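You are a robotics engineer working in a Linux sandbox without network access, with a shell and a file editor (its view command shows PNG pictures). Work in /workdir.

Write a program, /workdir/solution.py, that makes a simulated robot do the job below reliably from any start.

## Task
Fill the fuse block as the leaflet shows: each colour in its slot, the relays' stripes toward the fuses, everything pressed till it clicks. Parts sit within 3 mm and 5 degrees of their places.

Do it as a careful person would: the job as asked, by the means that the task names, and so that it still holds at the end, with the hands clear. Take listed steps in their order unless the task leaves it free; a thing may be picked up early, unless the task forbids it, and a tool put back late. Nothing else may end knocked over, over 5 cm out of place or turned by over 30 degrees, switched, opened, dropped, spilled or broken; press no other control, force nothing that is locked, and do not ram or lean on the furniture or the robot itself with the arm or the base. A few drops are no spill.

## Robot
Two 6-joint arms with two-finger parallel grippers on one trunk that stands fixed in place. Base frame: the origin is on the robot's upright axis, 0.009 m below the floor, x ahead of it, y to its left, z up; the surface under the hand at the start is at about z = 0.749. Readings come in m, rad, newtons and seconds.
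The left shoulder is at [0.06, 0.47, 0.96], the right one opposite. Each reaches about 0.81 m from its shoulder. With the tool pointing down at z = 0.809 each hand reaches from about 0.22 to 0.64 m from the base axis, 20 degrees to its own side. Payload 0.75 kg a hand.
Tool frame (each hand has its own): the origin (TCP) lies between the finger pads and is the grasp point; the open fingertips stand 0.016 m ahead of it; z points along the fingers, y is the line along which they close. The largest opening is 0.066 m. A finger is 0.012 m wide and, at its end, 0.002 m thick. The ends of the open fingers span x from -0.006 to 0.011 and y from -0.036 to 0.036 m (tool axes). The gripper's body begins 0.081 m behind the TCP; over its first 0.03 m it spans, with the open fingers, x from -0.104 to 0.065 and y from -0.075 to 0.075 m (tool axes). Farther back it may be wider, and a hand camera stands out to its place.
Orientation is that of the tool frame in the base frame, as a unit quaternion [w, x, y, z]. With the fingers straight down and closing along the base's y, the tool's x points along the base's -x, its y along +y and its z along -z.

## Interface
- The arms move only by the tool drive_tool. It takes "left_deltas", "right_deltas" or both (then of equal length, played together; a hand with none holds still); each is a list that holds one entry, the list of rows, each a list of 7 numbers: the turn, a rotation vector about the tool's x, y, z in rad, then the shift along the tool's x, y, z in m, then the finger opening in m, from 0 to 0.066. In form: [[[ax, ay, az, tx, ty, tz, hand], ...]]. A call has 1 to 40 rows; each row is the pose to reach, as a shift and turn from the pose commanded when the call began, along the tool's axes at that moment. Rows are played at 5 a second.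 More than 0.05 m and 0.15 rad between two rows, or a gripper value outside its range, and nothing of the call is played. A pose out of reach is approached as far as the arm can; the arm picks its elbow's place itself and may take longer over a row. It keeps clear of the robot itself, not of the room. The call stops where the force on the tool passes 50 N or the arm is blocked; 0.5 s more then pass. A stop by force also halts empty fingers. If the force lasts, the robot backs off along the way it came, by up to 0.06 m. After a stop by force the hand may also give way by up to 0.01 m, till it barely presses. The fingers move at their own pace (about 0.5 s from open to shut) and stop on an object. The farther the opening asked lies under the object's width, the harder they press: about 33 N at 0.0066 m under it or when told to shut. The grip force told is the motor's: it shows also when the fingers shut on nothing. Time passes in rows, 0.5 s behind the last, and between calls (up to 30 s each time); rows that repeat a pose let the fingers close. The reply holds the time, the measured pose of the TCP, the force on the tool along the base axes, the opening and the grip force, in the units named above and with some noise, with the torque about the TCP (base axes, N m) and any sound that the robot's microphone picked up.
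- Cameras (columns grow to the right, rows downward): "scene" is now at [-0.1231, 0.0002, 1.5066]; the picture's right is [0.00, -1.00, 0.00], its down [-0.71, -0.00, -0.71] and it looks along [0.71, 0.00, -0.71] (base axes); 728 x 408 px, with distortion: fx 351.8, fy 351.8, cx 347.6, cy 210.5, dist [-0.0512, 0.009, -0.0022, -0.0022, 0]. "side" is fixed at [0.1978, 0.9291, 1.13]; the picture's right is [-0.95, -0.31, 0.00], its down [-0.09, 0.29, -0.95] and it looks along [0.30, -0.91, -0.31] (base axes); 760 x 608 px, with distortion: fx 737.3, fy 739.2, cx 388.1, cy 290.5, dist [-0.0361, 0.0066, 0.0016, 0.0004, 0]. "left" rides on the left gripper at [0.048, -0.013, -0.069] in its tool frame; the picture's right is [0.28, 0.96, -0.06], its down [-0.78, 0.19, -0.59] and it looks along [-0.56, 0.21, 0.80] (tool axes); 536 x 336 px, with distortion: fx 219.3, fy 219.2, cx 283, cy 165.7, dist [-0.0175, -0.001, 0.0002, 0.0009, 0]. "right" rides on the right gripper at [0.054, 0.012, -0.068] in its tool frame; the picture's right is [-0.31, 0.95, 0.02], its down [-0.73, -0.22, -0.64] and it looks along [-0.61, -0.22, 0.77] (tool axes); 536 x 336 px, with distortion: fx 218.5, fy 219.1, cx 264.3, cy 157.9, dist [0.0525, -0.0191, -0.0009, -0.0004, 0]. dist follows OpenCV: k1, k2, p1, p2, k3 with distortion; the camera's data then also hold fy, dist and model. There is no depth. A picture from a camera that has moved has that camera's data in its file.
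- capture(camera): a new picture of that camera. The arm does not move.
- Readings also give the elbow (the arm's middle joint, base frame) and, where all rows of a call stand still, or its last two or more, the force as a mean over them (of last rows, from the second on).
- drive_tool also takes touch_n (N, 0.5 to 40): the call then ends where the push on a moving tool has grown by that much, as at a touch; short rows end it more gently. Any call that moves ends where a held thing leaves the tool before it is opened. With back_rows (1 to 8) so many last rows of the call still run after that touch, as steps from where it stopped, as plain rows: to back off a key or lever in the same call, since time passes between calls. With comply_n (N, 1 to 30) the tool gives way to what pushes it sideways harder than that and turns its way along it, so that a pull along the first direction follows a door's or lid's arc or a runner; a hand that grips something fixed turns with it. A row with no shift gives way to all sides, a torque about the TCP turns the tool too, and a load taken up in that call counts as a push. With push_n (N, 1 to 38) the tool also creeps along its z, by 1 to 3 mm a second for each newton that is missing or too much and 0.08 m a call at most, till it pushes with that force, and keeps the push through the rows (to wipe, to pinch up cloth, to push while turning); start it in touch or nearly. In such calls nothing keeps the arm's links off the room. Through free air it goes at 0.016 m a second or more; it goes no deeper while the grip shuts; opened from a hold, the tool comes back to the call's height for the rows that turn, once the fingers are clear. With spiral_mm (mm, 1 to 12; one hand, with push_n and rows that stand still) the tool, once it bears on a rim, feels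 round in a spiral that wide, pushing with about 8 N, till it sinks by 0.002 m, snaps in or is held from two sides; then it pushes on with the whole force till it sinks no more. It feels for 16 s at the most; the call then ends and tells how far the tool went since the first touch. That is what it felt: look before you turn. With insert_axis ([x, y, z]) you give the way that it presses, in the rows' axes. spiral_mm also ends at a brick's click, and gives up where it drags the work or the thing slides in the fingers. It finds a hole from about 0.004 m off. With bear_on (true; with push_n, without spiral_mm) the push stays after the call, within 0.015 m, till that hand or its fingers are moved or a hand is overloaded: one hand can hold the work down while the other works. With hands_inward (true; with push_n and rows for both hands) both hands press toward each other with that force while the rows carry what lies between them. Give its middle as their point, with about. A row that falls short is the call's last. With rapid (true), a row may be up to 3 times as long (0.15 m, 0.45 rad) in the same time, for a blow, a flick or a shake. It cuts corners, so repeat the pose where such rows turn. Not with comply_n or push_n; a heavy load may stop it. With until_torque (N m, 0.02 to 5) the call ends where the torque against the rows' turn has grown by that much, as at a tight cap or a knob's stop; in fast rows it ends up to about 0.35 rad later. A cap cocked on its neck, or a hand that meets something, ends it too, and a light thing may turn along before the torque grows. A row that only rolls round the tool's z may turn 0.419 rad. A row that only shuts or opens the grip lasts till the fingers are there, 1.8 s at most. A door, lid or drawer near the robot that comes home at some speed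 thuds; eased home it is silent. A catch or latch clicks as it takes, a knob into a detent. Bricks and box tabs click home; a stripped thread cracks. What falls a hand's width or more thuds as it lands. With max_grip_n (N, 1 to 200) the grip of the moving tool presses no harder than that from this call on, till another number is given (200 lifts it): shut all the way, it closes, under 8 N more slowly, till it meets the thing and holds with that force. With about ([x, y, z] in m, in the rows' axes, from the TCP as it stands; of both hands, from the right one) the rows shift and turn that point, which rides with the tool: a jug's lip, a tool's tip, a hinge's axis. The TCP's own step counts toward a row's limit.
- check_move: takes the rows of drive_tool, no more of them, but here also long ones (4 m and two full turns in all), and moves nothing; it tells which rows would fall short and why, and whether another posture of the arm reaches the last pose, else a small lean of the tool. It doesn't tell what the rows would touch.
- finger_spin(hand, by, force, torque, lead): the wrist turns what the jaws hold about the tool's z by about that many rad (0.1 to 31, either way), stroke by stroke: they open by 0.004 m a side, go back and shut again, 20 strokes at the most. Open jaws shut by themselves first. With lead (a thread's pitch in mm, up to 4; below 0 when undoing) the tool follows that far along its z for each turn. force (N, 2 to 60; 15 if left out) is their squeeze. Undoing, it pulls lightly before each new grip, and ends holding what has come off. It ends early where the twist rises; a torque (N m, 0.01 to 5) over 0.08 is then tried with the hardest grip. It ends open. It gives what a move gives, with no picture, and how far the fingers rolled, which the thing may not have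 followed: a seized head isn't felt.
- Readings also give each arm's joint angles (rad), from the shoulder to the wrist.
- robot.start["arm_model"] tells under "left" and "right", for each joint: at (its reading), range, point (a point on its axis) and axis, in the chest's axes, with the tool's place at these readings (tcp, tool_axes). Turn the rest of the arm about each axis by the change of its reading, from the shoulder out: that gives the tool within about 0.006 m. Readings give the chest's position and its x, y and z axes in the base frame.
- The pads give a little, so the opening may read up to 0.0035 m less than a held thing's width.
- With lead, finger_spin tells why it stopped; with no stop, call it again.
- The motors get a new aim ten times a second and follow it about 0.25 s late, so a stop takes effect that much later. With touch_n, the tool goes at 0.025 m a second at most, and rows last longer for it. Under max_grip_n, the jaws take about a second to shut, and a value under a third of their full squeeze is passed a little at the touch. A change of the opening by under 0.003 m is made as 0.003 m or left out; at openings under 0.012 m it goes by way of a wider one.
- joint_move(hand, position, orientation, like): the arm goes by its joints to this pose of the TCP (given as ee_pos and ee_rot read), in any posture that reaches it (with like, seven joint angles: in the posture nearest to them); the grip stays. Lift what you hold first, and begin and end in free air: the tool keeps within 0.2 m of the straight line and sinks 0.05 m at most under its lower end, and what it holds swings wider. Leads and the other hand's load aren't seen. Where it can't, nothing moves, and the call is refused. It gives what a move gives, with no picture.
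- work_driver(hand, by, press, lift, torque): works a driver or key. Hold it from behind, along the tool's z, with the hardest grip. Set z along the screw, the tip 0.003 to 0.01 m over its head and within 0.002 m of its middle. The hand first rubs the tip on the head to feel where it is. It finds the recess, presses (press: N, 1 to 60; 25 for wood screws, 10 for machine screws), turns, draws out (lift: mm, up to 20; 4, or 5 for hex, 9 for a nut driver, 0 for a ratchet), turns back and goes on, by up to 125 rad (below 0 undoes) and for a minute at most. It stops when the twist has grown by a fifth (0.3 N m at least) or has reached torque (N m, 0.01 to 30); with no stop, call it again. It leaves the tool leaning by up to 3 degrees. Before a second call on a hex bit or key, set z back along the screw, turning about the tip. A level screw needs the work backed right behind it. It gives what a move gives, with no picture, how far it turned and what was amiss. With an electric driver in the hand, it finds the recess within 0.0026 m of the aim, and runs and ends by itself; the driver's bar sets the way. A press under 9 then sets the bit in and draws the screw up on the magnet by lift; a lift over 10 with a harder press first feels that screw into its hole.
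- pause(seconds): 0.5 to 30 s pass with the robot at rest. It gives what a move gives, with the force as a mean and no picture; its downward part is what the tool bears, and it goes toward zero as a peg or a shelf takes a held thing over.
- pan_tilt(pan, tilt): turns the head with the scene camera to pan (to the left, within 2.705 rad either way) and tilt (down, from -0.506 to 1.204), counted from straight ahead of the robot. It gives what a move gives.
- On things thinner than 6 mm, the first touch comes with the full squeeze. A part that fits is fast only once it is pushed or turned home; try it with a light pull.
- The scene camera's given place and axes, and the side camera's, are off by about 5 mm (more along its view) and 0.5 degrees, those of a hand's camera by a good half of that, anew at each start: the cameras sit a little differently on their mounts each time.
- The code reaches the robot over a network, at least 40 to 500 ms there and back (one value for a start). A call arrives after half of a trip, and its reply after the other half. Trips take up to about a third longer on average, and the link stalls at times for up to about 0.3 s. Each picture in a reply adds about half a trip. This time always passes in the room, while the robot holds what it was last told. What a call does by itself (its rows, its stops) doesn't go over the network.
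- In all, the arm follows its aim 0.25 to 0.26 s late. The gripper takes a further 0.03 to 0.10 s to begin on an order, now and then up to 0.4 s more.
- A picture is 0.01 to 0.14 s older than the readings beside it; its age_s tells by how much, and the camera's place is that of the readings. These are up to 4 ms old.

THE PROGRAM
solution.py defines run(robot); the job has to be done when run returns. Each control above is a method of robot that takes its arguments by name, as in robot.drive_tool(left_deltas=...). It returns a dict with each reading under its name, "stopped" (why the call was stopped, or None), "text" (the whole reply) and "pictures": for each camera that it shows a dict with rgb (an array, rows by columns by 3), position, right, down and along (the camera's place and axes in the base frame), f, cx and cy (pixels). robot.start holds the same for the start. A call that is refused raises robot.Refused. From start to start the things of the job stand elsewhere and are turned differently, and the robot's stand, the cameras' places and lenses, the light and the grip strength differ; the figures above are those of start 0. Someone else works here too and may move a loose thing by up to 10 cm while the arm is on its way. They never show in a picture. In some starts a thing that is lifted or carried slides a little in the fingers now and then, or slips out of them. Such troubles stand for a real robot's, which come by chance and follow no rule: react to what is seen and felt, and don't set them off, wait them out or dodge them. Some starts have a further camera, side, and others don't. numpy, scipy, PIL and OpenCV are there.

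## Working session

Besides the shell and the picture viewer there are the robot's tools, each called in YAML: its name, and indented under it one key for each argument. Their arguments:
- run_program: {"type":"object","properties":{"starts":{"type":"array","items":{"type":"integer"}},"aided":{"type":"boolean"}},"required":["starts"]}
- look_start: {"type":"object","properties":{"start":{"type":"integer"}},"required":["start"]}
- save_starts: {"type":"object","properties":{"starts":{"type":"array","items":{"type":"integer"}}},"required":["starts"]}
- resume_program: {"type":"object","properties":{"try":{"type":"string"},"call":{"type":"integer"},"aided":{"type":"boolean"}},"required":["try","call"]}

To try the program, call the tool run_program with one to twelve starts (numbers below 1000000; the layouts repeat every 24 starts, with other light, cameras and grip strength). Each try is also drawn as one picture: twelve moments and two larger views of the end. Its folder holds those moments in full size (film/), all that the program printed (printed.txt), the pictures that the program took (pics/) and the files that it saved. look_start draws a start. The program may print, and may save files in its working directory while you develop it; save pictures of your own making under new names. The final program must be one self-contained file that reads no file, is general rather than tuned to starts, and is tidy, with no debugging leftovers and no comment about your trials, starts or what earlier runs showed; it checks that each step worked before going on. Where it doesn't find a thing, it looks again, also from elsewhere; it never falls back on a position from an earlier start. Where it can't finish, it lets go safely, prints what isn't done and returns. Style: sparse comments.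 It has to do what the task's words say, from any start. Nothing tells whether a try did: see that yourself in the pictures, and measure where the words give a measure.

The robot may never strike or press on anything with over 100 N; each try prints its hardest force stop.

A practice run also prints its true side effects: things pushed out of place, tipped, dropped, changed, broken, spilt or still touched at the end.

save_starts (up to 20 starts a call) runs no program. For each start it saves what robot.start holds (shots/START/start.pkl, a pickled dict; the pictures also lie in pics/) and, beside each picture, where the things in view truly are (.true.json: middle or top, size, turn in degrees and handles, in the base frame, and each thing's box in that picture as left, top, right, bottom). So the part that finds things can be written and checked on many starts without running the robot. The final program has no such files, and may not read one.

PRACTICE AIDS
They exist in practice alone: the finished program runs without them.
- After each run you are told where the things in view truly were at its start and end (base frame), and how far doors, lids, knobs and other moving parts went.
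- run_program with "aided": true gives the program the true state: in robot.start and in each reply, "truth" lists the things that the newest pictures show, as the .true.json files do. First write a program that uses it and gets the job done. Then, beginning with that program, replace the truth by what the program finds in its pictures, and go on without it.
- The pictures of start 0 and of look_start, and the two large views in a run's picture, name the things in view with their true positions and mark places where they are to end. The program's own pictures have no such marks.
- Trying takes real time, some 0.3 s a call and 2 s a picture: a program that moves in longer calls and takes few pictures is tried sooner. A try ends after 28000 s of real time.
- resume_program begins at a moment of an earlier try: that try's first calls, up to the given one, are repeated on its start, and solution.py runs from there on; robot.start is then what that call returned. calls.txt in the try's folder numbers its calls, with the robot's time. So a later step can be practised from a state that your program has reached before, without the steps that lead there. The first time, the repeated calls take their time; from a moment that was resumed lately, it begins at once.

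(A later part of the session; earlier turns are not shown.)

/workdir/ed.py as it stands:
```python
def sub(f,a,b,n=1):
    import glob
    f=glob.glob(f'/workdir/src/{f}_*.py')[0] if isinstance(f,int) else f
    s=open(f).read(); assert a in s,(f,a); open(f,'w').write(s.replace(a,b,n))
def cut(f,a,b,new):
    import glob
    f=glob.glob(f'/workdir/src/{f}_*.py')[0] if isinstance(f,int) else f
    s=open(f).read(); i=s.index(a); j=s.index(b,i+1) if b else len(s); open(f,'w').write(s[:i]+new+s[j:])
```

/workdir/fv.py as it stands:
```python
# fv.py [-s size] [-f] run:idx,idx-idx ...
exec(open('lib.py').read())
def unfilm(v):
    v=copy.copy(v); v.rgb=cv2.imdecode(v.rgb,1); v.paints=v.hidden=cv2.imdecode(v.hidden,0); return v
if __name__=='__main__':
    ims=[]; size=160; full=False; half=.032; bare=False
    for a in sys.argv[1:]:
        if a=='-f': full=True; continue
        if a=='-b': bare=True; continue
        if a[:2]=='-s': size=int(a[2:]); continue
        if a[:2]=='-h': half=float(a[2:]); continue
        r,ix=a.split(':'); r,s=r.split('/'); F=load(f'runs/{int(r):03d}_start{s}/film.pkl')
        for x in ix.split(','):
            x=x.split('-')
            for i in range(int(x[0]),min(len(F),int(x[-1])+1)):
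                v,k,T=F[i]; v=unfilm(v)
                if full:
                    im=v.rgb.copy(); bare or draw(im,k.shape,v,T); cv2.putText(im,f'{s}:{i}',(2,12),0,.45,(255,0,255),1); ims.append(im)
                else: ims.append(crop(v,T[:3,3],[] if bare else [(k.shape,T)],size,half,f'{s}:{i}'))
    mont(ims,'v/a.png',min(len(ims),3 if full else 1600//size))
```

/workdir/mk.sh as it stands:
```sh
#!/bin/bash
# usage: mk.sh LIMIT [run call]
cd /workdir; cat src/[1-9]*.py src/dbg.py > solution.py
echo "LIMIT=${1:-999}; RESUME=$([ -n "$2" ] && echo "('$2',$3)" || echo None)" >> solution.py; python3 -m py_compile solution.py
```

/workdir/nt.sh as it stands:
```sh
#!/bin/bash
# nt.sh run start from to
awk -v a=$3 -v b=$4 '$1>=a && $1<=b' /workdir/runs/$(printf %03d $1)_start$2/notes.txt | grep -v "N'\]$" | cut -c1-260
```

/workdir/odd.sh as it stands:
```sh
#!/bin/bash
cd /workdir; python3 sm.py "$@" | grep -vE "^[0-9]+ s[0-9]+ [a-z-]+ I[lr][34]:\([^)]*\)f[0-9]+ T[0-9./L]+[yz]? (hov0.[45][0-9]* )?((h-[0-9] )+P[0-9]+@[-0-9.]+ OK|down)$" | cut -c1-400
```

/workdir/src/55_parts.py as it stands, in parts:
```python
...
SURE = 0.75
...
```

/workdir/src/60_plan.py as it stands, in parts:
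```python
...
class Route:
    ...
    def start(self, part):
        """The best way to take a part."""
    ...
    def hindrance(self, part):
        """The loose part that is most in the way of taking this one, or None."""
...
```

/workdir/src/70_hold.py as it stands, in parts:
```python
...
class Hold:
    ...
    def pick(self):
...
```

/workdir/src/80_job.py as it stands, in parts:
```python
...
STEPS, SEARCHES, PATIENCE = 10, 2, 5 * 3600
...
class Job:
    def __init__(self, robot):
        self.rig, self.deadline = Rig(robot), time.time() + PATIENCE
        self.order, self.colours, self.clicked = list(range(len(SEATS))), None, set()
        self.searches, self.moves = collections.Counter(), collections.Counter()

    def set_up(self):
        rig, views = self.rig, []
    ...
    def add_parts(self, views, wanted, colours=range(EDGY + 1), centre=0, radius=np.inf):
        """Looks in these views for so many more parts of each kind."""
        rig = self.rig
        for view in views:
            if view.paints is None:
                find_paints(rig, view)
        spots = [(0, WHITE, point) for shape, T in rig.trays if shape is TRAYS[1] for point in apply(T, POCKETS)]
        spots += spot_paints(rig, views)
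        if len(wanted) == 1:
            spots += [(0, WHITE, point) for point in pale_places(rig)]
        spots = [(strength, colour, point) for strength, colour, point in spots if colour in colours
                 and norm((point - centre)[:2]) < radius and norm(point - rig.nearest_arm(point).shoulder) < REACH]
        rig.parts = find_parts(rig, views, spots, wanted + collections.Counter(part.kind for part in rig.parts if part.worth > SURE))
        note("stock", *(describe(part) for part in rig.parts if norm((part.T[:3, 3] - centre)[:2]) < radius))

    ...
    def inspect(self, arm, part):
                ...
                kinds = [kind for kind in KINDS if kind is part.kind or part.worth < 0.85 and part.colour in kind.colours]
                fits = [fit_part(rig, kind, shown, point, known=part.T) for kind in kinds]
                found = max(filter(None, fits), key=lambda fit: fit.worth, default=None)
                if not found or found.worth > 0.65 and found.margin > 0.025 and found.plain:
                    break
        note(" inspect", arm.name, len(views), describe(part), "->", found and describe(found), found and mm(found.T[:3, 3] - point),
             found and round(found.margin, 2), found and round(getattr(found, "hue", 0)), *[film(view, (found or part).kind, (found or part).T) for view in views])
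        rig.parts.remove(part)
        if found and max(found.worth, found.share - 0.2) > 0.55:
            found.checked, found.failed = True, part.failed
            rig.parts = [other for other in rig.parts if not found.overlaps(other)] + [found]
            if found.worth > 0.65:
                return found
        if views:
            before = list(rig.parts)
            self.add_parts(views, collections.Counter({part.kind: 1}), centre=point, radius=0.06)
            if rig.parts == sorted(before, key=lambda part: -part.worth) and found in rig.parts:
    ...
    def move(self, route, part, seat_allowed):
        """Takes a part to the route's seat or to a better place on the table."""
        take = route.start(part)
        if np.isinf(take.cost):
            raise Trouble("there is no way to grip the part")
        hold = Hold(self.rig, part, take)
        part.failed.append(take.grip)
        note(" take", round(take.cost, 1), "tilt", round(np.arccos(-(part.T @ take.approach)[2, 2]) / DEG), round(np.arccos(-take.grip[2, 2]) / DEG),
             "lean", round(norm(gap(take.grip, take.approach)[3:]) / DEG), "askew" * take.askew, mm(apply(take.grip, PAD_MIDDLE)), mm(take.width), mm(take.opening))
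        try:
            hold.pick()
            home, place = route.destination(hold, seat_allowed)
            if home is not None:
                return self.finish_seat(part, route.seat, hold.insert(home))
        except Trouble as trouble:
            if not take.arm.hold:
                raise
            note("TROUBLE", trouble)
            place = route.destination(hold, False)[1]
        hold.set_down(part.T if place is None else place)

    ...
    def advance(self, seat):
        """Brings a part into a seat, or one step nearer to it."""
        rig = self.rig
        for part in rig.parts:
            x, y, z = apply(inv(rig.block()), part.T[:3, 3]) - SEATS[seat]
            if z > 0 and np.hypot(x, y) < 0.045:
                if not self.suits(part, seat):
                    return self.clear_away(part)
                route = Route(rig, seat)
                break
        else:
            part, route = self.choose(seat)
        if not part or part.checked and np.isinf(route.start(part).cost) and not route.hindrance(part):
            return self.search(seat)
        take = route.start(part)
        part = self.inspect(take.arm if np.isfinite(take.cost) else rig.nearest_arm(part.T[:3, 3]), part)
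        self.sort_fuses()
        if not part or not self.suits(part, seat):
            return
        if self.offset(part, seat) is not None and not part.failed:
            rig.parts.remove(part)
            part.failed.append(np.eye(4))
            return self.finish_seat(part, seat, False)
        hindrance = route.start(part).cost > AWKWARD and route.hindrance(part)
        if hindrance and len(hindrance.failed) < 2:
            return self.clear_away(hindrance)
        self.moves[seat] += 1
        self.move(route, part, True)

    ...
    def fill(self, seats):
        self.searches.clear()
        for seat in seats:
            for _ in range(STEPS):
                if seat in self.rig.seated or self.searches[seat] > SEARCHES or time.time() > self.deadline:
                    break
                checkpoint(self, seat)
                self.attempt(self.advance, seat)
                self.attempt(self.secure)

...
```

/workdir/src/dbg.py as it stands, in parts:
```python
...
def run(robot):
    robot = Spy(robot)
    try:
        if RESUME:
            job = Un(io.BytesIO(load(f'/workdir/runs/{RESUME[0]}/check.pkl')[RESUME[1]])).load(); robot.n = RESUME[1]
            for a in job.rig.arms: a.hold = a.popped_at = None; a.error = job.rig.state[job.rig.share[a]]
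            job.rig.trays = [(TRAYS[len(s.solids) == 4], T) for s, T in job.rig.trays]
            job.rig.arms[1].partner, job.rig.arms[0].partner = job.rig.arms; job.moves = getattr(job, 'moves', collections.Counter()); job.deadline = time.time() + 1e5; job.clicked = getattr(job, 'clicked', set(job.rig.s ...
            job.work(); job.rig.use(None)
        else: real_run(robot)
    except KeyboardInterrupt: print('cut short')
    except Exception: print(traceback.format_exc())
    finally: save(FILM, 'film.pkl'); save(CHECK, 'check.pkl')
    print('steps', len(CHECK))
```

run_program:
  starts: [26,44,45,46,47,58]

```text
start 26: the program ran to its end; ended at 1378 s after 754 calls; force stops 0; side effects: none; picture: runs/033_start26/film.png
truly, at the start (base frame, m): fuse block middle [0.495, -0.103, 0.782], turned -99.0 degrees; cube relay middle [0.335, -0.293, 0.762], turned 55.0 degrees; cube relay middle [0.445, -0.376, 0.777], turned 27.0 degrees; cube relay middle [0.456, -0.322, 0.777], turned -101.0 degrees; cube relay middle [0.368, -0.486, 0.762], turned 85.0 degrees; cube relay middle [0.363, -0.228, 0.762], turned -57.0 degrees; flasher can middle [0.3, -0.434, 0.763], turned 162.0 degrees; blade fuse middle [0.416, 0.289, 0.752], turned 61.0 degrees; blade fuse middle [0.718, 0.255, 0.752], turned -50.0 degrees; blade fuse middle [0.497, 0.336, 0.752], turned 136.0 degrees; blade fuse middle [0.621, 0.309, 0.752], turned 169.0 degrees; blade fuse middle [0.431, 0.117, 0.755], turned -112.0 degrees; blade fuse middle [0.597, 0.253, 0.755], turned -156.0 degrees; blade fuse middle [0.521, 0.166, 0.775], turned -99.0 degrees; blade fuse middle [0.565, 0.159, 0.775], turned -99.0 degrees; blade fuse middle [0.304, -0.06, 0.752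], turned -82.0 degrees
truly, at the end (base frame, m): fuse block middle [0.494, -0.104, 0.782], turned -99.0 degrees; cube relay middle [0.53, -0.132, 0.806], turned -100.0 degrees; cube relay middle [0.523, -0.177, 0.806], turned -100.0 degrees; cube relay middle [0.537, -0.088, 0.806], turned -100.0 degrees; cube relay middle [0.552, 0.001, 0.806], turned -100.0 degrees; cube relay middle [0.545, -0.043, 0.806], turned -99.0 degrees; flasher can middle [0.516, -0.221, 0.809], turned 82.0 degrees; blade fuse middle [0.449, -0.119, 0.803], turned 81.0 degrees; blade fuse middle [0.47, -0.214, 0.803], turned 81.0 degrees; blade fuse middle [0.442, -0.164, 0.803], turned 81.0 degrees; blade fuse middle [0.457, -0.074, 0.803], turned 81.0 degrees; blade fuse middle [0.478, -0.169, 0.804], turned 81.0 degrees; blade fuse middle [0.499, -0.036, 0.803], turned 81.0 degrees; blade fuse middle [0.471, 0.015, 0.803], turned -99.0 degrees; blade fuse middle [0.464, -0.03, 0.803], turned -99.0 degrees; blade fuse middle [0.485, -0.125, 0.803], turned 81.0 degrees
18 of 18 parts are seated.
steps 24

start 44: the program ran to its end; ended at 1432 s after 897 calls; force stops 0; side effects: none; picture: runs/033_start44/film.png
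truly, at the start (base frame, m): fuse block middle [0.516, -0.013, 0.778], turned -90.0 degrees; cube relay middle [0.586, -0.41, 0.758], turned 13.0 degrees; cube relay middle [0.527, -0.22, 0.772], turned -85.0 degrees; cube relay middle [0.532, -0.275, 0.772], turned -128.0 degrees; cube relay middle [0.419, -0.321, 0.758], turned -122.0 degrees; cube relay middle [0.683, -0.275, 0.758], turned 137.0 degrees; flasher can middle [0.407, -0.256, 0.759], turned -111.0 degrees; blade fuse middle [0.358, 0.366, 0.748], turned 81.0 degrees; blade fuse middle [0.343, 0.164, 0.748], turned 66.0 degrees; blade fuse middle [0.431, 0.155, 0.748], turned 122.0 degrees; blade fuse middle [0.593, 0.159, 0.748], turned -80.0 degrees; blade fuse middle [0.324, 0.373, 0.748], turned -147.0 degrees; blade fuse middle [0.408, -0.006, 0.748], turned 30.0 degrees; blade fuse middle [0.466, 0.271, 0.771], turned -85.0 degrees; blade fuse middle [0.51, 0.275, 0.771], turned -85.0 degrees; blade fuse middle [0.505, 0.384, 0.748], turned -2.0 degrees
truly, at the end (base frame, m): fuse block middle [0.516, -0.013, 0.778], turned -90.0 degrees; cube relay middle [0.556, 0.1, 0.801], turned -90.0 degrees; cube relay middle [0.556, 0.055, 0.802], turned -91.0 degrees; cube relay middle [0.556, 0.01, 0.802], turned -90.0 degrees; cube relay middle [0.556, -0.035, 0.801], turned -90.0 degrees; cube relay middle [0.557, -0.08, 0.802], turned -90.0 degrees; flasher can middle [0.557, -0.125, 0.805], turned -89.0 degrees; blade fuse middle [0.474, -0.035, 0.799], turned 90.0 degrees; blade fuse middle [0.51, 0.055, 0.799], turned 90.0 degrees; blade fuse middle [0.475, -0.081, 0.799], turned 90.0 degrees; blade fuse middle [0.474, 0.1, 0.799], turned 90.0 degrees; blade fuse middle [0.511, -0.081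, 0.799], turned 90.0 degrees; blade fuse middle [0.511, -0.126, 0.799], turned 90.0 degrees; blade fuse middle [0.474, 0.01, 0.799], turned -90.0 degrees; blade fuse middle [0.474, 0.055, 0.799], turned 90.0 degrees; blade fuse middle [0.51, -0.036, 0.799], turned 90.0 degrees
A step failed: the grip missed
18 of 18 parts are seated.
steps 28

start 45: the program ran to its end; ended at 2304 s after 1138 calls; force stops 0; side effects: the hand isn't clear of pdc box; picture: runs/033_start45/film.png
truly, at the start (base frame, m): fuse block middle [0.468, 0.054, 0.769], turned -107.0 degrees; cube relay middle [0.4, -0.143, 0.757], turned 91.0 degrees; cube relay middle [0.454, -0.21, 0.763], turned 39.0 degrees; cube relay middle [0.462, -0.156, 0.763], turned 40.0 degrees; cube relay middle [0.404, -0.323, 0.749], turned 149.0 degrees; cube relay middle [0.302, -0.219, 0.749], turned -1.0 degrees; flasher can middle [0.614, -0.163, 0.75], turned -118.0 degrees; blade fuse middle [0.674, 0.43, 0.739], turned 165.0 degrees; blade fuse middle [0.289, 0.107, 0.739], turned -104.0 degrees; blade fuse middle [0.36, 0.271, 0.739], turned -75.0 degrees; blade fuse middle [0.508, 0.508, 0.739], turned -164.0 degrees; blade fuse middle [0.496, 0.244, 0.742], turned -5.0 degrees; blade fuse middle [0.292, 0.38, 0.739], turned 45.0 degrees; blade fuse middle [0.493, 0.339, 0.762], turned -98.0 degrees; blade fuse middle [0.536, 0.333, 0.762], turned -98.0 degrees; blade fuse middle [0.547, 0.435, 0.741], turned 112.0 degrees
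truly, at the end (base frame, m): fuse block middle [0.468, 0.054, 0.769], turned -107.0 degrees; cube relay middle [0.513, 0.064, 0.793], turned -107.0 degrees; cube relay middle [0.487, -0.022, 0.793], turned -107.0 degrees; cube relay middle [0.539, 0.15, 0.793], turned -107.0 degrees; cube relay middle [0.5, 0.021, 0.793], turned -108.0 degrees; cube relay middle [0.526, 0.107, 0.793], turned -108.0 degrees; flasher can middle [0.474, -0.065, 0.796], turned 72.0 degrees; blade fuse middle [0.422, 0.045, 0.79], turned 73.0 degrees; blade fuse middle [0.482, 0.121, 0.79], turned 73.0 degrees; blade fuse middle [0.408, 0.002, 0.79], turned 73.0 degrees; blade fuse middle [0.435, 0.088, 0.79], turned 73.0 degrees; blade fuse middle [0.494, 0.246, 0.739], turned 2.0 degrees; blade fuse middle [0.43, -0.051, 0.79], turned 73.0 degrees; blade fuse middle [0.456, 0.035, 0.79], turned -107.0 degrees; blade fuse middle [0.443, -0.008, 0.79], turned 73.0 degrees; blade fuse middle [0.461, 0.174, 0.79], turned 73.0 degrees
cut short
steps 54

start 46: the program ran to its end; ended at 1612 s after 902 calls; force stops 0; side effects: none; picture: runs/033_start46/film.png
truly, at the start (base frame, m): fuse block middle [0.569, 0.017, 0.779], turned -97.0 degrees; cube relay middle [0.446, -0.262, 0.767], turned 66.0 degrees; cube relay middle [0.554, -0.258, 0.773], turned 113.0 degrees; cube relay middle [0.535, -0.186, 0.773], turned 121.0 degrees; cube relay middle [0.515, -0.355, 0.759], turned -85.0 degrees; cube relay middle [0.645, -0.301, 0.759], turned -51.0 degrees; flasher can middle [0.6, -0.383, 0.76], turned 14.0 degrees; blade fuse middle [0.55, 0.407, 0.749], turned 107.0 degrees; blade fuse middle [0.301, 0.158, 0.749], turned 157.0 degrees; blade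 fuse middle [0.677, 0.209, 0.753], turned 111.0 degrees; blade fuse middle [0.399, 0.425, 0.749], turned 68.0 degrees; blade fuse middle [0.458, 0.045, 0.749], turned -19.0 degrees; blade fuse middle [0.484, 0.248, 0.749], turned 70.0 degrees; blade fuse middle [0.575, 0.307, 0.772], turned -88.0 degrees; blade fuse middle [0.619, 0.308, 0.772], turned -88.0 degrees; blade fuse middle [0.643, 0.45, 0.749], turned -140.0 degrees
truly, at the end (base frame, m): fuse block middle [0.569, 0.017, 0.779], turned -97.0 degrees; cube relay middle [0.611, 0.035, 0.803], turned -97.0 degrees; cube relay middle [0.601, -0.055, 0.803], turned -96.0 degrees; cube relay middle [0.606, -0.01, 0.803], turned -97.0 degrees; cube relay middle [0.621, 0.124, 0.803], turned -96.0 degrees; cube relay middle [0.616, 0.079, 0.803], turned -97.0 degrees; flasher can middle [0.596, -0.099, 0.806], turned -98.0 degrees; blade fuse middle [0.525, 0.0, 0.8], turned 83.0 degrees; blade fuse middle [0.571, 0.085, 0.801], turned 83.0 degrees; blade fuse middle [0.52, -0.046, 0.8], turned 83.0 degrees; blade fuse middle [0.54, 0.134, 0.8], turned 83.0 degrees; blade fuse middle [0.555, -0.05, 0.8], turned 83.0 degrees; blade fuse middle [0.55, -0.094, 0.8], turned 83.0 degrees; blade fuse middle [0.53, 0.044, 0.801], turned -97.0 degrees; blade fuse middle [0.535, 0.089, 0.8], turned -97.0 degrees; blade fuse middle [0.561, -0.004, 0.801], turned 83.0 degrees
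A step failed: the part slipped out
18 of 18 parts are seated.
steps 28

start 47: the program ran to its end; ended at 1486 s after 877 calls; force stops 0; side effects: none; picture: runs/033_start47/film.png
truly, at the start (base frame, m): fuse block middle [0.564, 0.026, 0.782], turned -93.0 degrees; cube relay middle [0.623, -0.349, 0.764], turned -68.0 degrees; cube relay middle [0.559, -0.255, 0.777], turned 37.0 degrees; cube relay middle [0.555, -0.2, 0.777], turned -34.0 degrees; cube relay middle [0.662, -0.283, 0.768], turned 12.0 degrees; cube relay middle [0.502, -0.293, 0.77], turned 7.0 degrees; flasher can middle [0.447, -0.279, 0.763], turned -160.0 degrees; blade fuse middle [0.66, 0.33, 0.753], turned -20.0 degrees; blade fuse middle [0.386, 0.113, 0.753], turned 47.0 degrees; blade fuse middle [0.349, 0.268, 0.753], turned 130.0 degrees; blade fuse middle [0.515, 0.436, 0.753], turned -156.0 degrees; blade fuse middle [0.363, 0.374, 0.753], turned 105.0 degrees; blade fuse middle [0.425, 0.425, 0.753], turned 84.0 degrees; blade fuse middle [0.48, 0.287, 0.775], turned -80.0 degrees; blade fuse middle [0.524, 0.295, 0.775], turned -80.0 degrees; blade fuse middle [0.567, 0.422, 0.753], turned -100.0 degrees
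truly, at the end (base frame, m): fuse block middle [0.563, 0.025, 0.782], turned -93.0 degrees; cube relay middle [0.601, 0.001, 0.807], turned -93.0 degrees; cube relay middle [0.599, -0.044, 0.806], turned -93.0 degrees; cube relay middle [0.604, 0.046, 0.806], turned -94.0 degrees; cube relay middle [0.609, 0.135, 0.806], turned -93.0 degrees; cube relay middle [0.606, 0.091, 0.806], turned -93.0 degrees; flasher can middle [0.596, -0.089, 0.809], turned -95.0 degrees; blade fuse middle [0.519, 0.006, 0.804], turned 87.0 degrees; blade fuse middle [0.55, -0.087, 0.803], turned 87.0 degrees; blade fuse middle [0.517, -0.039, 0.803], turned 87.0 degrees; blade fuse middle [0.555, 0.004, 0.803], turned 87.0 degrees; blade fuse middle [0.553, -0.042, 0.803], turned 87.0 degrees; blade fuse middle [0.56, 0.094, 0.803], turned 87.0 degrees; blade fuse middle [0.522, 0.051, 0.803], turned -93.0 degrees; blade fuse middle [0.524, 0.095, 0.803], turned 87.0 degrees; blade fuse middle [0.527, 0.14, 0.803], turned 87.0 degrees
18 of 18 parts are seated.
steps 27

start 58: the program ran to its end; ended at 1296 s after 813 calls; force stops 0; side effects: none; picture: runs/033_start58/film.png
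truly, at the start (base frame, m): fuse block middle [0.513, -0.107, 0.771], turned -79.0 degrees; cube relay middle [0.591, -0.472, 0.752], turned -64.0 degrees; cube relay middle [0.533, -0.379, 0.765], turned -119.0 degrees; cube relay middle [0.521, -0.326, 0.765], turned -35.0 degrees; cube relay middle [0.699, -0.426, 0.751], turned -88.0 degrees; cube relay middle [0.673, -0.49, 0.751], turned -38.0 degrees; flasher can middle [0.337, -0.422, 0.752], turned -146.0 degrees; blade fuse middle [0.425, 0.255, 0.744], turned 152.0 degrees; blade fuse middle [0.508, 0.368, 0.741], turned -158.0 degrees; blade fuse middle [0.409, 0.069, 0.744], turned -70.0 degrees; blade fuse middle [0.411, 0.332, 0.741], turned -105.0 degrees; blade fuse middle [0.332, 0.008, 0.741], turned -46.0 degrees; blade fuse middle [0.403, 0.118, 0.747], turned -80.0 degrees; blade fuse middle [0.475, 0.161, 0.764], turned -85.0 degrees; blade fuse middle [0.519, 0.165, 0.764], turned -85.0 degrees; blade fuse middle [0.606, 0.042, 0.741], turned 72.0 degrees
truly, at the end (base frame, m): fuse block middle [0.513, -0.107, 0.771], turned -79.0 degrees; cube relay middle [0.548, -0.077, 0.795], turned -79.0 degrees; cube relay middle [0.54, -0.034, 0.795], turned -79.0 degrees; cube relay middle [0.531, 0.011, 0.795], turned -79.0 degrees; cube relay middle [0.556, -0.122, 0.795], turned -79.0 degrees; cube relay middle [0.565, -0.166, 0.795], turned -80.0 degrees; flasher can middle [0.573, -0.21, 0.798], turned -78.0 degrees; blade fuse middle [0.486, 0.003, 0.792], turned 101.0 degrees; blade fuse middle [0.528, -0.219, 0.792], turned 101.0 degrees; blade fuse middle [0.484, -0.181, 0.793], turned 101.0 degrees; blade fuse middle [0.451, -0.004, 0.792], turned 101.0 degrees; blade fuse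 middle [0.52, -0.175, 0.793], turned 101.0 degrees; blade fuse middle [0.495, -0.042, 0.792], turned 101.0 degrees; blade fuse middle [0.467, -0.092, 0.793], turned -79.0 degrees; blade fuse middle [0.459, -0.048, 0.792], turned -79.0 degrees; blade fuse middle [0.511, -0.131, 0.792], turned 101.0 degrees
A step failed: the part is not where it was seen
18 of 18 parts are seated.
steps 25
```

```bash
cd /workdir; for d in runs/033_*; do echo $d $(grep -c snap $d/notes.txt) $(grep -c "pop" $d/notes.txt) $(grep -c thud $d/notes.txt) $(grep -c CAUGHT $d/notes.txt); done; ./odd.sh 33
```

```text
runs/033_start26 18 0 0 0
runs/033_start44 18 0 0 0
runs/033_start45 17 0 0 0
runs/033_start46 18 0 0 0
runs/033_start47 18 0 0 0
runs/033_start58 18 0 0 0
## runs/033_start26 741 1358.0 ==== seat 0 relay black cpu 216 wall 2010 rss 745
82 s5 whi-can tight way -9.4 Ir4:(0.30,-0.43,t90,w0.87)f0 T0.4/40/50 h-3 h-3 P12@9.0 TWIST 7 1.7 P20@0.5 OK
741 s0 bla-relay
## runs/033_start44 882 1405.2 ==== seat 0 relay black cpu 236 wall 2051 rss 745
113 s2 bla-relay Ir3:(0.53,-0.28,t0,w1.01)f7 T6.6/47/47 h-2 h-3 P27@5.6 TWIST 2 5.1 TWIST -2 4.5 P33@4.5 h-8 TAMP 0.79 f15 P20@837.2 P27@837.4 P33@837.2 P38@837.1 P43@836.2 TAMPED False [-2. 1. 2.4] TAMP 0.82 f16 P20@832.9 TAMPED True [ 4.1 -4.3 -0. ] OK
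259 s4 whi-relay Ir3:(0.69,-0.28,t90,w0.78)f36 T10.9/20/100/L13 held0.33f40 down
723 s16 ora-fuse Il3:(0.44,0.16,t90,w0.88)f138 T9.1/0/90z TROUBLE the grip missed
882 s0 bla-relay
## runs/033_start45 1138 2303.2 ==== seat 13 fuse red cpu 554 wall 3242 rss 745
98 s5 whi-can Ir3:(0.27,0.00,t90,w0.87)f5 T0.6/39/54 h-3 P12@8.3 TWIST 7 9.0 TWIST -7 -1.3 P20@-2.5 OK
126 s3 bla-relay Ir3:(0.41,-0.32,t90,w0.93)f12 T0.4/49/41 h-1 h-2 h-2 P27@6.5 TWIST 2 5.9 TWIST -2 5.8 P38@1.8 OK
222 s1 whi-relay Ir3:(0.30,-0.22,t90,w0.94)f33 T8.1/44/90z tight way -13.5 # drive_tool ["right hand out of reach, approached as far as the arm can: row 8 (row 8: the arm would meet the robot's body; short down
637 s14 yel-fuse Il3:(0.50,0.52,t90,w0.92)f128 T1.5/49/41 h-3 h-3 P27@9.7 TWIST 2 9.9 TWIST -2 9.7 h-3 FAILED h-3 h-3 P27@9.2 TWIST 2 9.3 TWIST -2 9.5 h-4 FAILED h-3 P27@8.7 TWIST 2 8.6 TWIST -2 8.8 h-4 FAILED h-4 P27@8.5 TWIST 2 8.5 TWIST -2 8.6 h-4 FAILED TROUBLE the part would not go in down
768 s13 red-fuse Il5:(0.49,0.24,t90,w0.49)f152 stock stock
792 s13 red-fuse Il5:(0.49,0.24,t90,w0.50)f157 stock
802 s13 red-fuse Il5:(0.49,0.24,t90,w0.50)f162 stock
812 s13 red-fuse Il5:(0.49,0.24,t90,w0.50)f167 stock
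822 s13 red-fuse Il5:(0.49,0.24,t90,w0.49)f172 stock
832 s13 red-fuse Il5:(0.49,0.24,t90,w0.49)f177 stock
842 s13 red-fuse Il5:(0.49,0.24,t90,w0.49)f182 stock
852 s13 red-fuse Il5:(0.49,0.24,t90,w0.49)f187 stock
862 s13 red-fuse Il5:(0.49,0.24,t90,w0.50)f192 stock
872 s13 red-fuse Il5:(0.49,0.24,t90,w0.49)f197 stock
943 s13 red-fuse Il5:(0.49,0.24,t90,w0.50)f216 stock
954 s13 red-fuse Il5:(0.49,0.24,t90,w0.49)f221 stock
964 s13 red-fuse Il5:(0.49,0.24,t90,w0.51)f226 stock
974 s13 red-fuse Il5:(0.49,0.24,t90,w0.50)f231 stock
984 s13 red-fuse Il5:(0.49,0.24,t90,w0.50)f236 stock
994 s13 red-fuse Il5:(0.49,0.24,t90,w0.50)f241 stock
1004 s13 red-fuse Il5:(0.49,0.24,t90,w0.49)f246 stock
1014 s13 red-fuse Il5:(0.49,0.24,t90,w0.49)f251 stock
1024 s13 red-fuse Il5:(0.49,0.24,t90,w0.49)f256 stock
1034 s13 red-fuse Il5:(0.49,0.24,t90,w0.50)f261 stock
1044 s0 bla-relay
1057 s13 red-fuse Il5:(0.49,0.24,t90,w0.50)f272 stock
1068 s13 red-fuse Il5:(0.49,0.24,t90,w0.49)f277 stock
1078 s13 red-fuse Il5:(0.49,0.24,t90,w0.49)f282 stock
1088 s13 red-fuse Il5:(0.49,0.24,t90,w0.50)f287 stock
1098 s13 red-fuse Il5:(0.49,0.24,t90,w0.50)f292 stock
1108 s13 red-fuse Il5:(0.49,0.24,t90,w0.50)f297 stock
1118 s13 red-fuse Il5:(0.49,0.24,t90,w0.49)f302 stock
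1128 s13 red-fuse Il5:(0.49,0.24,t90,w0.49)f307 stock
1138 s13 red-fuse
## runs/033_start46 887 1580.6 ==== seat 0 relay black cpu 230 wall 2232 rss 744
103 s5 whi-can Ir3:(0.27,-0.00,t90,w0.87)f5 T0.4/43/47 h-1 h-3 P12@9.3 TWIST 7 9.3 TWIST -7 1.3 P20@-0.7 OK
137 s3 bla-relay Ir3:(0.53,-0.18,t0,w0.99)f12 T7.8/44/44 h-1 h-2 P27@9.7 TWIST 2 6.2 TWIST -2 5.9 P33@5.4 h-6 TAMP 0.78 f20 P20@839.1 P27@837.9 P33@837.7 P38@837.7 P43@837.6 TAMPED False [ 1.7 -1. 2.8] TAMP 0.72 f21 P20@831.8 TAMPED True [ 0.1 -1.4 -1.7] OK
248 s4 whi-relay Ir3:(0.55,-0.26,t0,w0.94)f34 T6.3/54/54 held0.33f40 h-2 h-2 P27@5.1 TWIST 2 4.5 P33@4.4 held0.19f41 h-7 TAMP 0.78 f42 P20@839.0 TAMPED True [ 0.8 -1.7 2.6] OK
615 s15 blu-fuse Il3:(0.55,0.41,t90,w0.89)f114 T5.7/29/60/L1 # drive_tool ['stopped in row 7 (left hand): the held thing left the tool; the commanded pose is now the measured one'] TROUBLE the part slipped out
887 s0 bla-relay
## runs/033_start47 862 1454.2 ==== seat 0 relay black cpu 236 wall 2160 rss 744
82 s5 whi-can Ir3:(0.44,-0.28,t90,w0.91)f0 T0.4/45/47 h-2 h-10 P27@-4.4 OK
110 s3 bla-relay Ir3:(0.62,-0.35,t91,w0.89)f7 T10.6/40/50/L7 h-2 h0 h-3 P20@8.9 TWIST 2 7.8 TWIST -2 7.0 h-4 FAILED h-3 P33@4.4 h-8 TAMP 0.83 f18 P20@837.9 P27@837.7 P33@837.4 P38@837.1 P43@837.0 TAMPED False [0.6 1. 0.1] TAMP 0.77 f19 TAMPED True [1.1 0.6 4.9] OK
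278 s1 whi-relay Ir3:white-relay(0.49,-0.29,t90,w0.92)>Nonef39 stock
827 s17 red-cap Ir3:(0.72,-0.25,t0,w0.92)f163 T1.1/44/44 h0 h-6 P27@-0.7 OK
862 s0 bla-relay
## runs/033_start58 800 1277.8 ==== seat 0 relay black cpu 233 wall 1970 rss 744
360 s8 ora-fuse Il3:(0.52,0.11,t0,w0.94)f61 T3.0/47/47y h-3 h-5 P38@-1.1 h-13 TAMP 0.82 f69 P20@824.8 TAMPED True [-1.2 -0.6 0.5] OK
517 s11 gre-fuse Ir3:(0.27,-0.00,t90,w0.90)f93 T1.6/30/60 hov0.01 TROUBLE the part is not where it was seen
526 s11 gre-fuse Ir3:green-fuse(0.27,-0.00,t90,w0.90)>Nonef97 stock stock
546 s11 gre-fuse Ir3:(0.30,0.09,t90,w0.86)f100 T4.3/30/60/L5 b0 h-2 h-4 P27@-1.6 OK
577 s12 yel-fuse Il3:(0.40,0.33,t90,w0.89)f107 T2.8/30/60 TROUBLE out of reach down
726 s16 ora-fuse Ir3:(0.40,0.07,t101,w0.89)f139 T1.5/41/60 h-3 P38@-2.8 h-16 TAMP 0.81 f147 P20@824.1 TAMPED True [-1.1 3.6 0.6] OK
800 s0 bla-relay
```

```bash
cd /workdir && ./nt.sh 33 45 768 802; grep stock runs/033_start45/notes.txt | head -1; python3 fv.py -s300 -h.04 33/45:152-156 -b 33/45:152-156
```

```text
768 1380.4     withdraw [-0.6  1.8  0.7] [1.7, -1.9, -4.8] -0.2
768 1380.4 SEATED 14
768 1380.4 ==== seat 13 fuse red cpu 204 wall 2107 rss 745
768 1380.4  plan 6.8 0 red-fuse(0.49,0.24,t98,w0.83)
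778 1400.0  inspect left 5 red-fuse(0.49,0.24,t98,w0.83) -> red-fuse(0.49,0.24,t90,w0.49) [-2.   2.6 -2.7] 0.06 3 f152 f153 f154 f155 f156
778 1400.0 stock red-fuse(0.49,0.24,t90,w0.52)
792 1423.7 outline 0.58 [-0.8 -4.1 -0.5  0.  -0.  12.6]
792 1423.7 tray 6483.29638671875 [0.71 0.49] [ 6.3 -0.8  2.9]
792 1423.7 tray 6419.625 [0.57 0.74] [ 5.6 -2.   0.3]
792 1423.7 stock red-fuse(0.49,0.24,t90,w0.52)
792 1423.7 ==== seat 13 fuse red cpu 225 wall 2164 rss 745
792 1423.7  plan 7.0 0 red-fuse(0.49,0.24,t90,w0.52)
802 1452.3  inspect left 5 red-fuse(0.49,0.24,t90,w0.52) -> red-fuse(0.49,0.24,t90,w0.50) [ 0.3 -0.1  0. ] 0.07 3 f157 f158 f159 f160 f161
802 1452.3 stock red-fuse(0.49,0.24,t90,w0.52)
802 1452.3 ==== seat 13 fuse red cpu 235 wall 2197 rss 745
802 1452.3  plan 7.1 0 red-fuse(0.49,0.24,t90,w0.52)
78 160.3 stock white-relay(0.46,-0.21,t0,w0.96) black-relay(0.46,-0.15,t0,w0.96) red-cap(0.65,-0.22,t0,w0.95) black-relay(0.40,-0.14,t90,w0.95) green-fuse(0.28,0.11,t90,w0.92) red-fuse(0.54,0.34,t0,w0.92) green-fuse(0.29,0.38,t90,w0.91) black-relay(0.41,-0.32,t90,w0.91) white-can(0.61,-0.16,t90,w0.90) orange-fuse(0.55,0.27,t12,w0.90) blue-fuse(0.67,0.44,t90,w0.90) orange-fuse(0.35,0.27,t90,w0.89) yellow-fuse(0.49,0.34,t0,w0.89) yellow-fuse(0.50,0.52,t90,w0.88) blue-fuse(0.48,0.29,t0,w0.87) red-fuse(0.49,0.24,t98,w0.83) yellow-fuse(0.55,0.44,t97,w0.83) white-relay(0.30,-0.22,t90,w0.80)
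```

View /workdir/v/a.png

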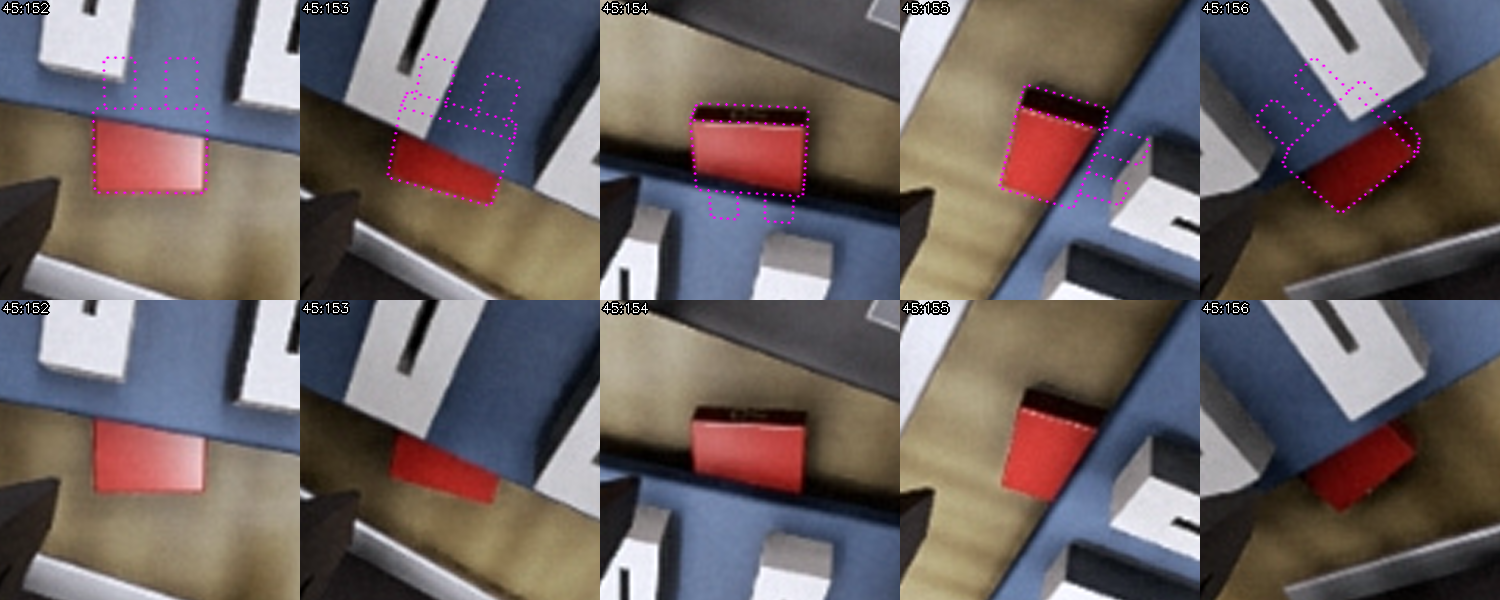

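```bash
cd /workdir && cat src/50_trays.py; python3 - <<'E'
from ed import *
sub(80,"""        self.searches, self.moves = collections.Counter(), collections.Counter()
""","""        self.searches, self.moves = collections.Counter(), collections.Counter()
        self.idle = 0  # steps since a part was last picked up
""")
sub(80,"found.share - 0.2) > 0.55:","found.share - 0.2) > np.interp(self.idle, (1, 4), (0.55, 0.42)):")
sub(80,"""            hold.pick()
""","""            hold.pick()
            self.idle = 0
""")
sub(80,"""        rig = self.rig
        for part in rig.parts:
            x, y, z =""","""        rig = self.rig
        self.idle += 1
        for part in rig.parts:
            x, y, z =""")
sub(80,"""        if not part or part.checked and np.isinf(route.start(part).cost) and not route.hindrance(part):
""","""        if (not part or part.worth < SURE and self.idle % 5 == 0
                or part.checked and np.isinf(route.start(part).cost) and not route.hindrance(part)):
""")
sub(80,"""        for seat in seats:
            for _ in range(STEPS):""","""        for seat in seats:
            self.idle = 0
            for _ in range(STEPS):""")
sub('src/dbg.py',"job.deadline = time.time() + 1e5;","job.deadline = time.time() + 1e5; job.idle = 0;")
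E
./mk.sh 7 033_start45 768; ./nt.sh 33 45 637 680 | grep -v settle
```

```text
# ---------------------------------------------------------------- the trays

PLATE = slab(85, 90, (0, 4))
TRAYS = [Shape([PLATE] + [slab(77, (y - 9.5, y + 9.5), (4, 22)) for y in (-66, -22, 22, 66)], 0.01),
         Shape([PLATE, slab(77, (41, 79), (4, 22)), slab(77, 19, (4, 22)), slab(3, (-63, -57), (4, 16))], 0.01)]
POCKETS = grid((-55, 0, 55), (0, 60), [35]) * MM


def find_trays(rig, overview, views=()):
    """The two blue trays: found by colour in an overview, then fitted to the edges in all views."""
    step = 0.002
    hue, saturation, _ = cv2.split(overview.hsv)
    plan, seen = ground_plan(overview, np.uint8((abs(hue - 218) < 25) & (saturation > 0.13)), rig.table + 0.004, step)
    blue = cv2.morphologyEx(plan * seen, cv2.MORPH_OPEN, np.ones((3, 3)))
    blue = cv2.morphologyEx(blue, cv2.MORPH_CLOSE, cv2.getStructuringElement(cv2.MORPH_ELLIPSE, (35, 35))).astype(np.float32)
    trays = []
    for _ in TRAYS:
        score, pixel, turn = find_pattern(blue, np.ones((84, 84), np.float32), np.arange(0, 90, 5) * DEG)
        if score < 1500:
            break
        cv2.circle(blue, pixel, 75, 0, -1)
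        centre = np.r_[AREA[0] + np.array(pixel) * step, rig.table]
        fits = [(shape, *rig.fit_standing(shape, pose(p=centre), [overview, *views], np.arange(0, 360, 2))) for shape in TRAYS]
        note("tray", score, np.round([f[2] for f in fits], 2), mm(max(fits, key=lambda fit: fit[2])[1][:3, 3] - centre))
        trays.append(max(fits, key=lambda fit: fit[2])[:2])
    return trays
637 1169.3     withdraw [-0.7  0.9  0.6] [2.1, -4.4, -5.6] -0.2
637 1169.3 SEATED 15
637 1169.3 ==== seat 14 fuse yellow cpu 188 wall 1700 rss 745
637 1169.3  plan 1.7 7.3 0 yellow-fuse(0.50,0.52,t90,w0.88)
643 1183.1  inspect left 3 yellow-fuse(0.50,0.52,t90,w0.88) -> yellow-fuse(0.50,0.52,t90,w0.92) [-0.5  0.4  0.2] 0.35 54 f128 f129 f130
643 1183.1  take 1.5 tilt 49 41 lean 0  [-0. -3.  2.] 29.2 42.2
645 1188.1   hover 0.84 [ 0.1 -0.7 -0.3] f131
651 1196.7   shut -1.1 [ 2.3  0.7  2.4  2.6 10.9 -2.7]
653 1198.9   held 0.86 [-0.4 -0.1 -0.1] [-0.   0.1  0. ] f132
655 1204.5   held 0.76 [0.  0.  0.1] [ 0.   0.1 -0. ] f133
655 1204.5   block 11 4.9 [-0.3  0.1  0.  -1.7]
657 1206.9     wide 0.59 0.89 [  0.4   1.8  -1.  152.6  -0.4  -0.2]
657 1206.9   held 0.89 [0.7 0.4 1.9] [-0.   8.7 -0. ] f134
657 1206.9   block 15 3.9 [-0.   0.2  0.  -0.4]
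664 1218.5   height -2.7 [0.8 0.4] False
665 1223.5   height -2.6 [0.1 0.8] False
666 1224.6   press 12 10.1 [1.9, -3.8, 8.1] 285 False
667 1225.8   press 20 10.0 [2.3, -2.0, 15.9] 285 False
668 1227.0   press 27 9.7 [0.5, -3.1, 22.8] 284 False
669 1228.3   TWIST 2 9.9
670 1229.9   TWIST -2 9.7
672 1231.0   held 0.89 [-0.   0.1  0. ] [-0.  0. -0.] f135
672 1231.0   height -3.1 [-1.5 -2.8] False
672 1231.0   FAILED
675 1234.6   held 0.89 [0.  0.  0.1] [-0.  0. -0.] f136
675 1234.6   block 14 3.0 [0.1 0.3 0.  1.1]
677 1237.0   held 0.89 [0.  0.1 0. ] [-0. -0.  0.] f137
677 1237.0   block 15 1.9 [ 0.1 -0.3  0.  -0.2]
```

resume_program:
  try: "runs/033_start45"
  call: 768

```text
start 45: the program ran to its end; ended at 1681 s after 133 calls; force stops 0; side effects: none; picture: runs/034_start45/film.png
truly, at the start (base frame, m): fuse block middle [0.468, 0.054, 0.769], turned -107.0 degrees; cube relay middle [0.4, -0.143, 0.757], turned 91.0 degrees; cube relay middle [0.454, -0.21, 0.763], turned 39.0 degrees; cube relay middle [0.462, -0.156, 0.763], turned 40.0 degrees; cube relay middle [0.404, -0.323, 0.749], turned 149.0 degrees; cube relay middle [0.302, -0.219, 0.749], turned -1.0 degrees; flasher can middle [0.614, -0.163, 0.75], turned -118.0 degrees; blade fuse middle [0.674, 0.43, 0.739], turned 165.0 degrees; blade fuse middle [0.289, 0.107, 0.739], turned -104.0 degrees; blade fuse middle [0.36, 0.271, 0.739], turned -75.0 degrees; blade fuse middle [0.508, 0.508, 0.739], turned -164.0 degrees; blade fuse middle [0.496, 0.244, 0.742], turned -5.0 degrees; blade fuse middle [0.292, 0.38, 0.739], turned 45.0 degrees; blade fuse middle [0.493, 0.339, 0.762], turned -98.0 degrees; blade fuse middle [0.536, 0.333, 0.762], turned -98.0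 degrees; blade fuse middle [0.547, 0.435, 0.741], turned 112.0 degrees
truly, at the end (base frame, m): fuse block middle [0.468, 0.054, 0.769], turned -107.0 degrees; cube relay middle [0.513, 0.064, 0.793], turned -107.0 degrees; cube relay middle [0.487, -0.022, 0.793], turned -107.0 degrees; cube relay middle [0.539, 0.15, 0.793], turned -107.0 degrees; cube relay middle [0.5, 0.021, 0.793], turned -108.0 degrees; cube relay middle [0.526, 0.107, 0.793], turned -108.0 degrees; flasher can middle [0.474, -0.065, 0.796], turned 72.0 degrees; blade fuse middle [0.422, 0.045, 0.79], turned 73.0 degrees; blade fuse middle [0.482, 0.121, 0.79], turned 73.0 degrees; blade fuse middle [0.408, 0.002, 0.79], turned 73.0 degrees; blade fuse middle [0.435, 0.088, 0.79], turned 73.0 degrees; blade fuse middle [0.461, 0.262, 0.74], turned -48.0 degrees; blade fuse middle [0.43, -0.051, 0.79], turned 73.0 degrees; blade fuse middle [0.456, 0.035, 0.79], turned -107.0 degrees; blade fuse middle [0.443, -0.008, 0.79], turned 73.0 degrees; blade fuse middle [0.548, 0.437, 0.739], turned 109.0 degrees
A step failed: the grip missed
cut short
steps 8
```

```bash
cd /workdir && python3 sm.py 34; ./nt.sh 34 45 768 1000 | grep -v "withdraw" | head -120
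```

```text
## runs/034_start45 901 1680.9 ==== seat 13 fuse red cpu 109 wall 2009 rss 288
768 s13 red-fuse Il5:(0.49,0.24,t90,w0.50)f0 stock stock
792 s13 red-fuse Il5:(0.49,0.24,t90,w0.50)f5 stock
802 s13 red-fuse Il5:(0.49,0.24,t90,w0.49)f10 stock
812 s13 red-fuse Il5:(0.49,0.24,t90,w0.50)f15 stock
822 s13 red-fuse stock
869 s13 red-fuse Il5:(0.49,0.24,t90,w0.48)f20 stock T7.0/0/90 hov0.36 TROUBLE the grip missed
890 s13 red-fuse tight way -17.7 Ir5:red-fuse(0.24,-0.67,t90,w0.51)>orange-fuse(0.24,-0.67,t161,w-0.31)f26 stock
901 s13 red-fuse
768 1380.4 ==== seat 13 fuse red cpu 4 wall 1691 rss 130
768 1380.4  plan 6.8 0 red-fuse(0.49,0.24,t98,w0.83)
778 1402.6  inspect left 5 red-fuse(0.49,0.24,t98,w0.83) -> red-fuse(0.49,0.24,t90,w0.50) [-2.   2.7 -2.5] 0.06 3 f0 f1 f2 f3 f4
778 1402.6 stock red-fuse(0.49,0.24,t90,w0.52)
792 1429.5 outline 0.58 [-0.8 -3.7 -0.5 -0.  -0.  12.9]
792 1429.5 tray 6474.796875 [0.71 0.46] [ 6.4 -0.6  2.7]
792 1429.5 tray 6419.6240234375 [0.56 0.73] [ 5.1 -2.   0.3]
792 1429.5 stock red-fuse(0.49,0.24,t90,w0.52)
792 1429.5 ==== seat 13 fuse red cpu 34 wall 1755 rss 260
792 1429.5  plan 7.0 0 red-fuse(0.49,0.24,t90,w0.52)
802 1462.0  inspect left 5 red-fuse(0.49,0.24,t90,w0.52) -> red-fuse(0.49,0.24,t90,w0.50) [-0.  -0.1 -0. ] 0.08 3 f5 f6 f7 f8 f9
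802 1462.0 stock red-fuse(0.49,0.24,t90,w0.53)
802 1462.0 ==== seat 13 fuse red cpu 46 wall 1788 rss 260
802 1462.0  plan 7.0 0 red-fuse(0.49,0.24,t90,w0.53)
812 1490.0  inspect left 5 red-fuse(0.49,0.24,t90,w0.53) -> red-fuse(0.49,0.24,t90,w0.49) [-0.1 -0.   0.2] 0.07 3 f10 f11 f12 f13 f14
812 1490.0 stock red-fuse(0.49,0.24,t90,w0.51)
812 1490.0 ==== seat 13 fuse red cpu 57 wall 1818 rss 260
812 1490.0  plan 7.0 0 red-fuse(0.49,0.24,t90,w0.51)
822 1516.2  inspect left 5 red-fuse(0.49,0.24,t90,w0.51) -> red-fuse(0.49,0.24,t90,w0.50) [-0.1 -0.   0. ] 0.07 3 f15 f16 f17 f18 f19
822 1516.2 stock red-fuse(0.49,0.24,t90,w0.51)
822 1516.2 ==== seat 13 fuse red cpu 67 wall 1846 rss 260
822 1516.2  plan 7.0 0 red-fuse(0.49,0.24,t90,w0.51)
869 1594.1 outline 0.57 [ -1.2   3.9  -0.7   0.    0.  -35.6]
869 1594.1 tray 6479.609375 [0.53 0.5 ] [8.4 1.8 1.6]
869 1594.1 tray 6397.46826171875 [0.51 0.75] [ 7.5 -2.1 -0.3]
869 1594.1 stock red-cap(0.65,-0.22,t0,w0.95) yellow-fuse(0.55,0.44,t97,w0.83) red-fuse(0.49,0.24,t90,w0.51) red-fuse(0.24,-0.67,t90,w0.51)
869 1594.1 ==== seat 13 fuse red cpu 88 wall 1926 rss 288
869 1594.1  plan 7.0 8.9 0 red-fuse(0.49,0.24,t90,w0.51)
879 1631.0  inspect left 5 red-fuse(0.49,0.24,t90,w0.51) -> red-fuse(0.49,0.24,t90,w0.48) [ 0.2 -0.2  0.2] 0.06 3 f20 f21 f22 f23 f24
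879 1631.0 stock red-fuse(0.49,0.24,t90,w0.48)
879 1631.0  take 7.0 tilt 0 90 lean 0  [-0. -1.  2.] 29.2 42.2
881 1641.3   hover 0.36 [ 0.2 -0.2 -0.5] f25
882 1643.3     settle [-0.4 -1.5 -1.2]
883 1644.5     settle [-1.4 -0.1 -0.7]
884 1645.7     settle [ 1.3 -0.3 -1.8]
885 1647.8     settle [ -5.6   3.2 -14.8]
886 1649.6     settle [ -5.7   3.2 -10. ]
887 1650.9   shut -29.2 [ 0.2 -1.6  8.3 32.9 15.3  0.1]
890 1655.5 TROUBLE the grip missed 
890 1655.5 ==== seat 13 fuse red cpu 100 wall 1981 rss 288
890 1655.5  plan 9.9 9.8 0 red-fuse(0.24,-0.67,t90,w0.51)
895 1665.0     tight way -17.7
901 1680.9  inspect right 5 red-fuse(0.24,-0.67,t90,w0.51) -> orange-fuse(0.24,-0.67,t161,w-0.31) [-2.8 -0.6  6.2] 0.1 41 f26 f27 f28 f29 f30
901 1680.9 stock
901 1680.9 ==== seat 13 fuse red cpu 109 wall 2009 rss 288
```

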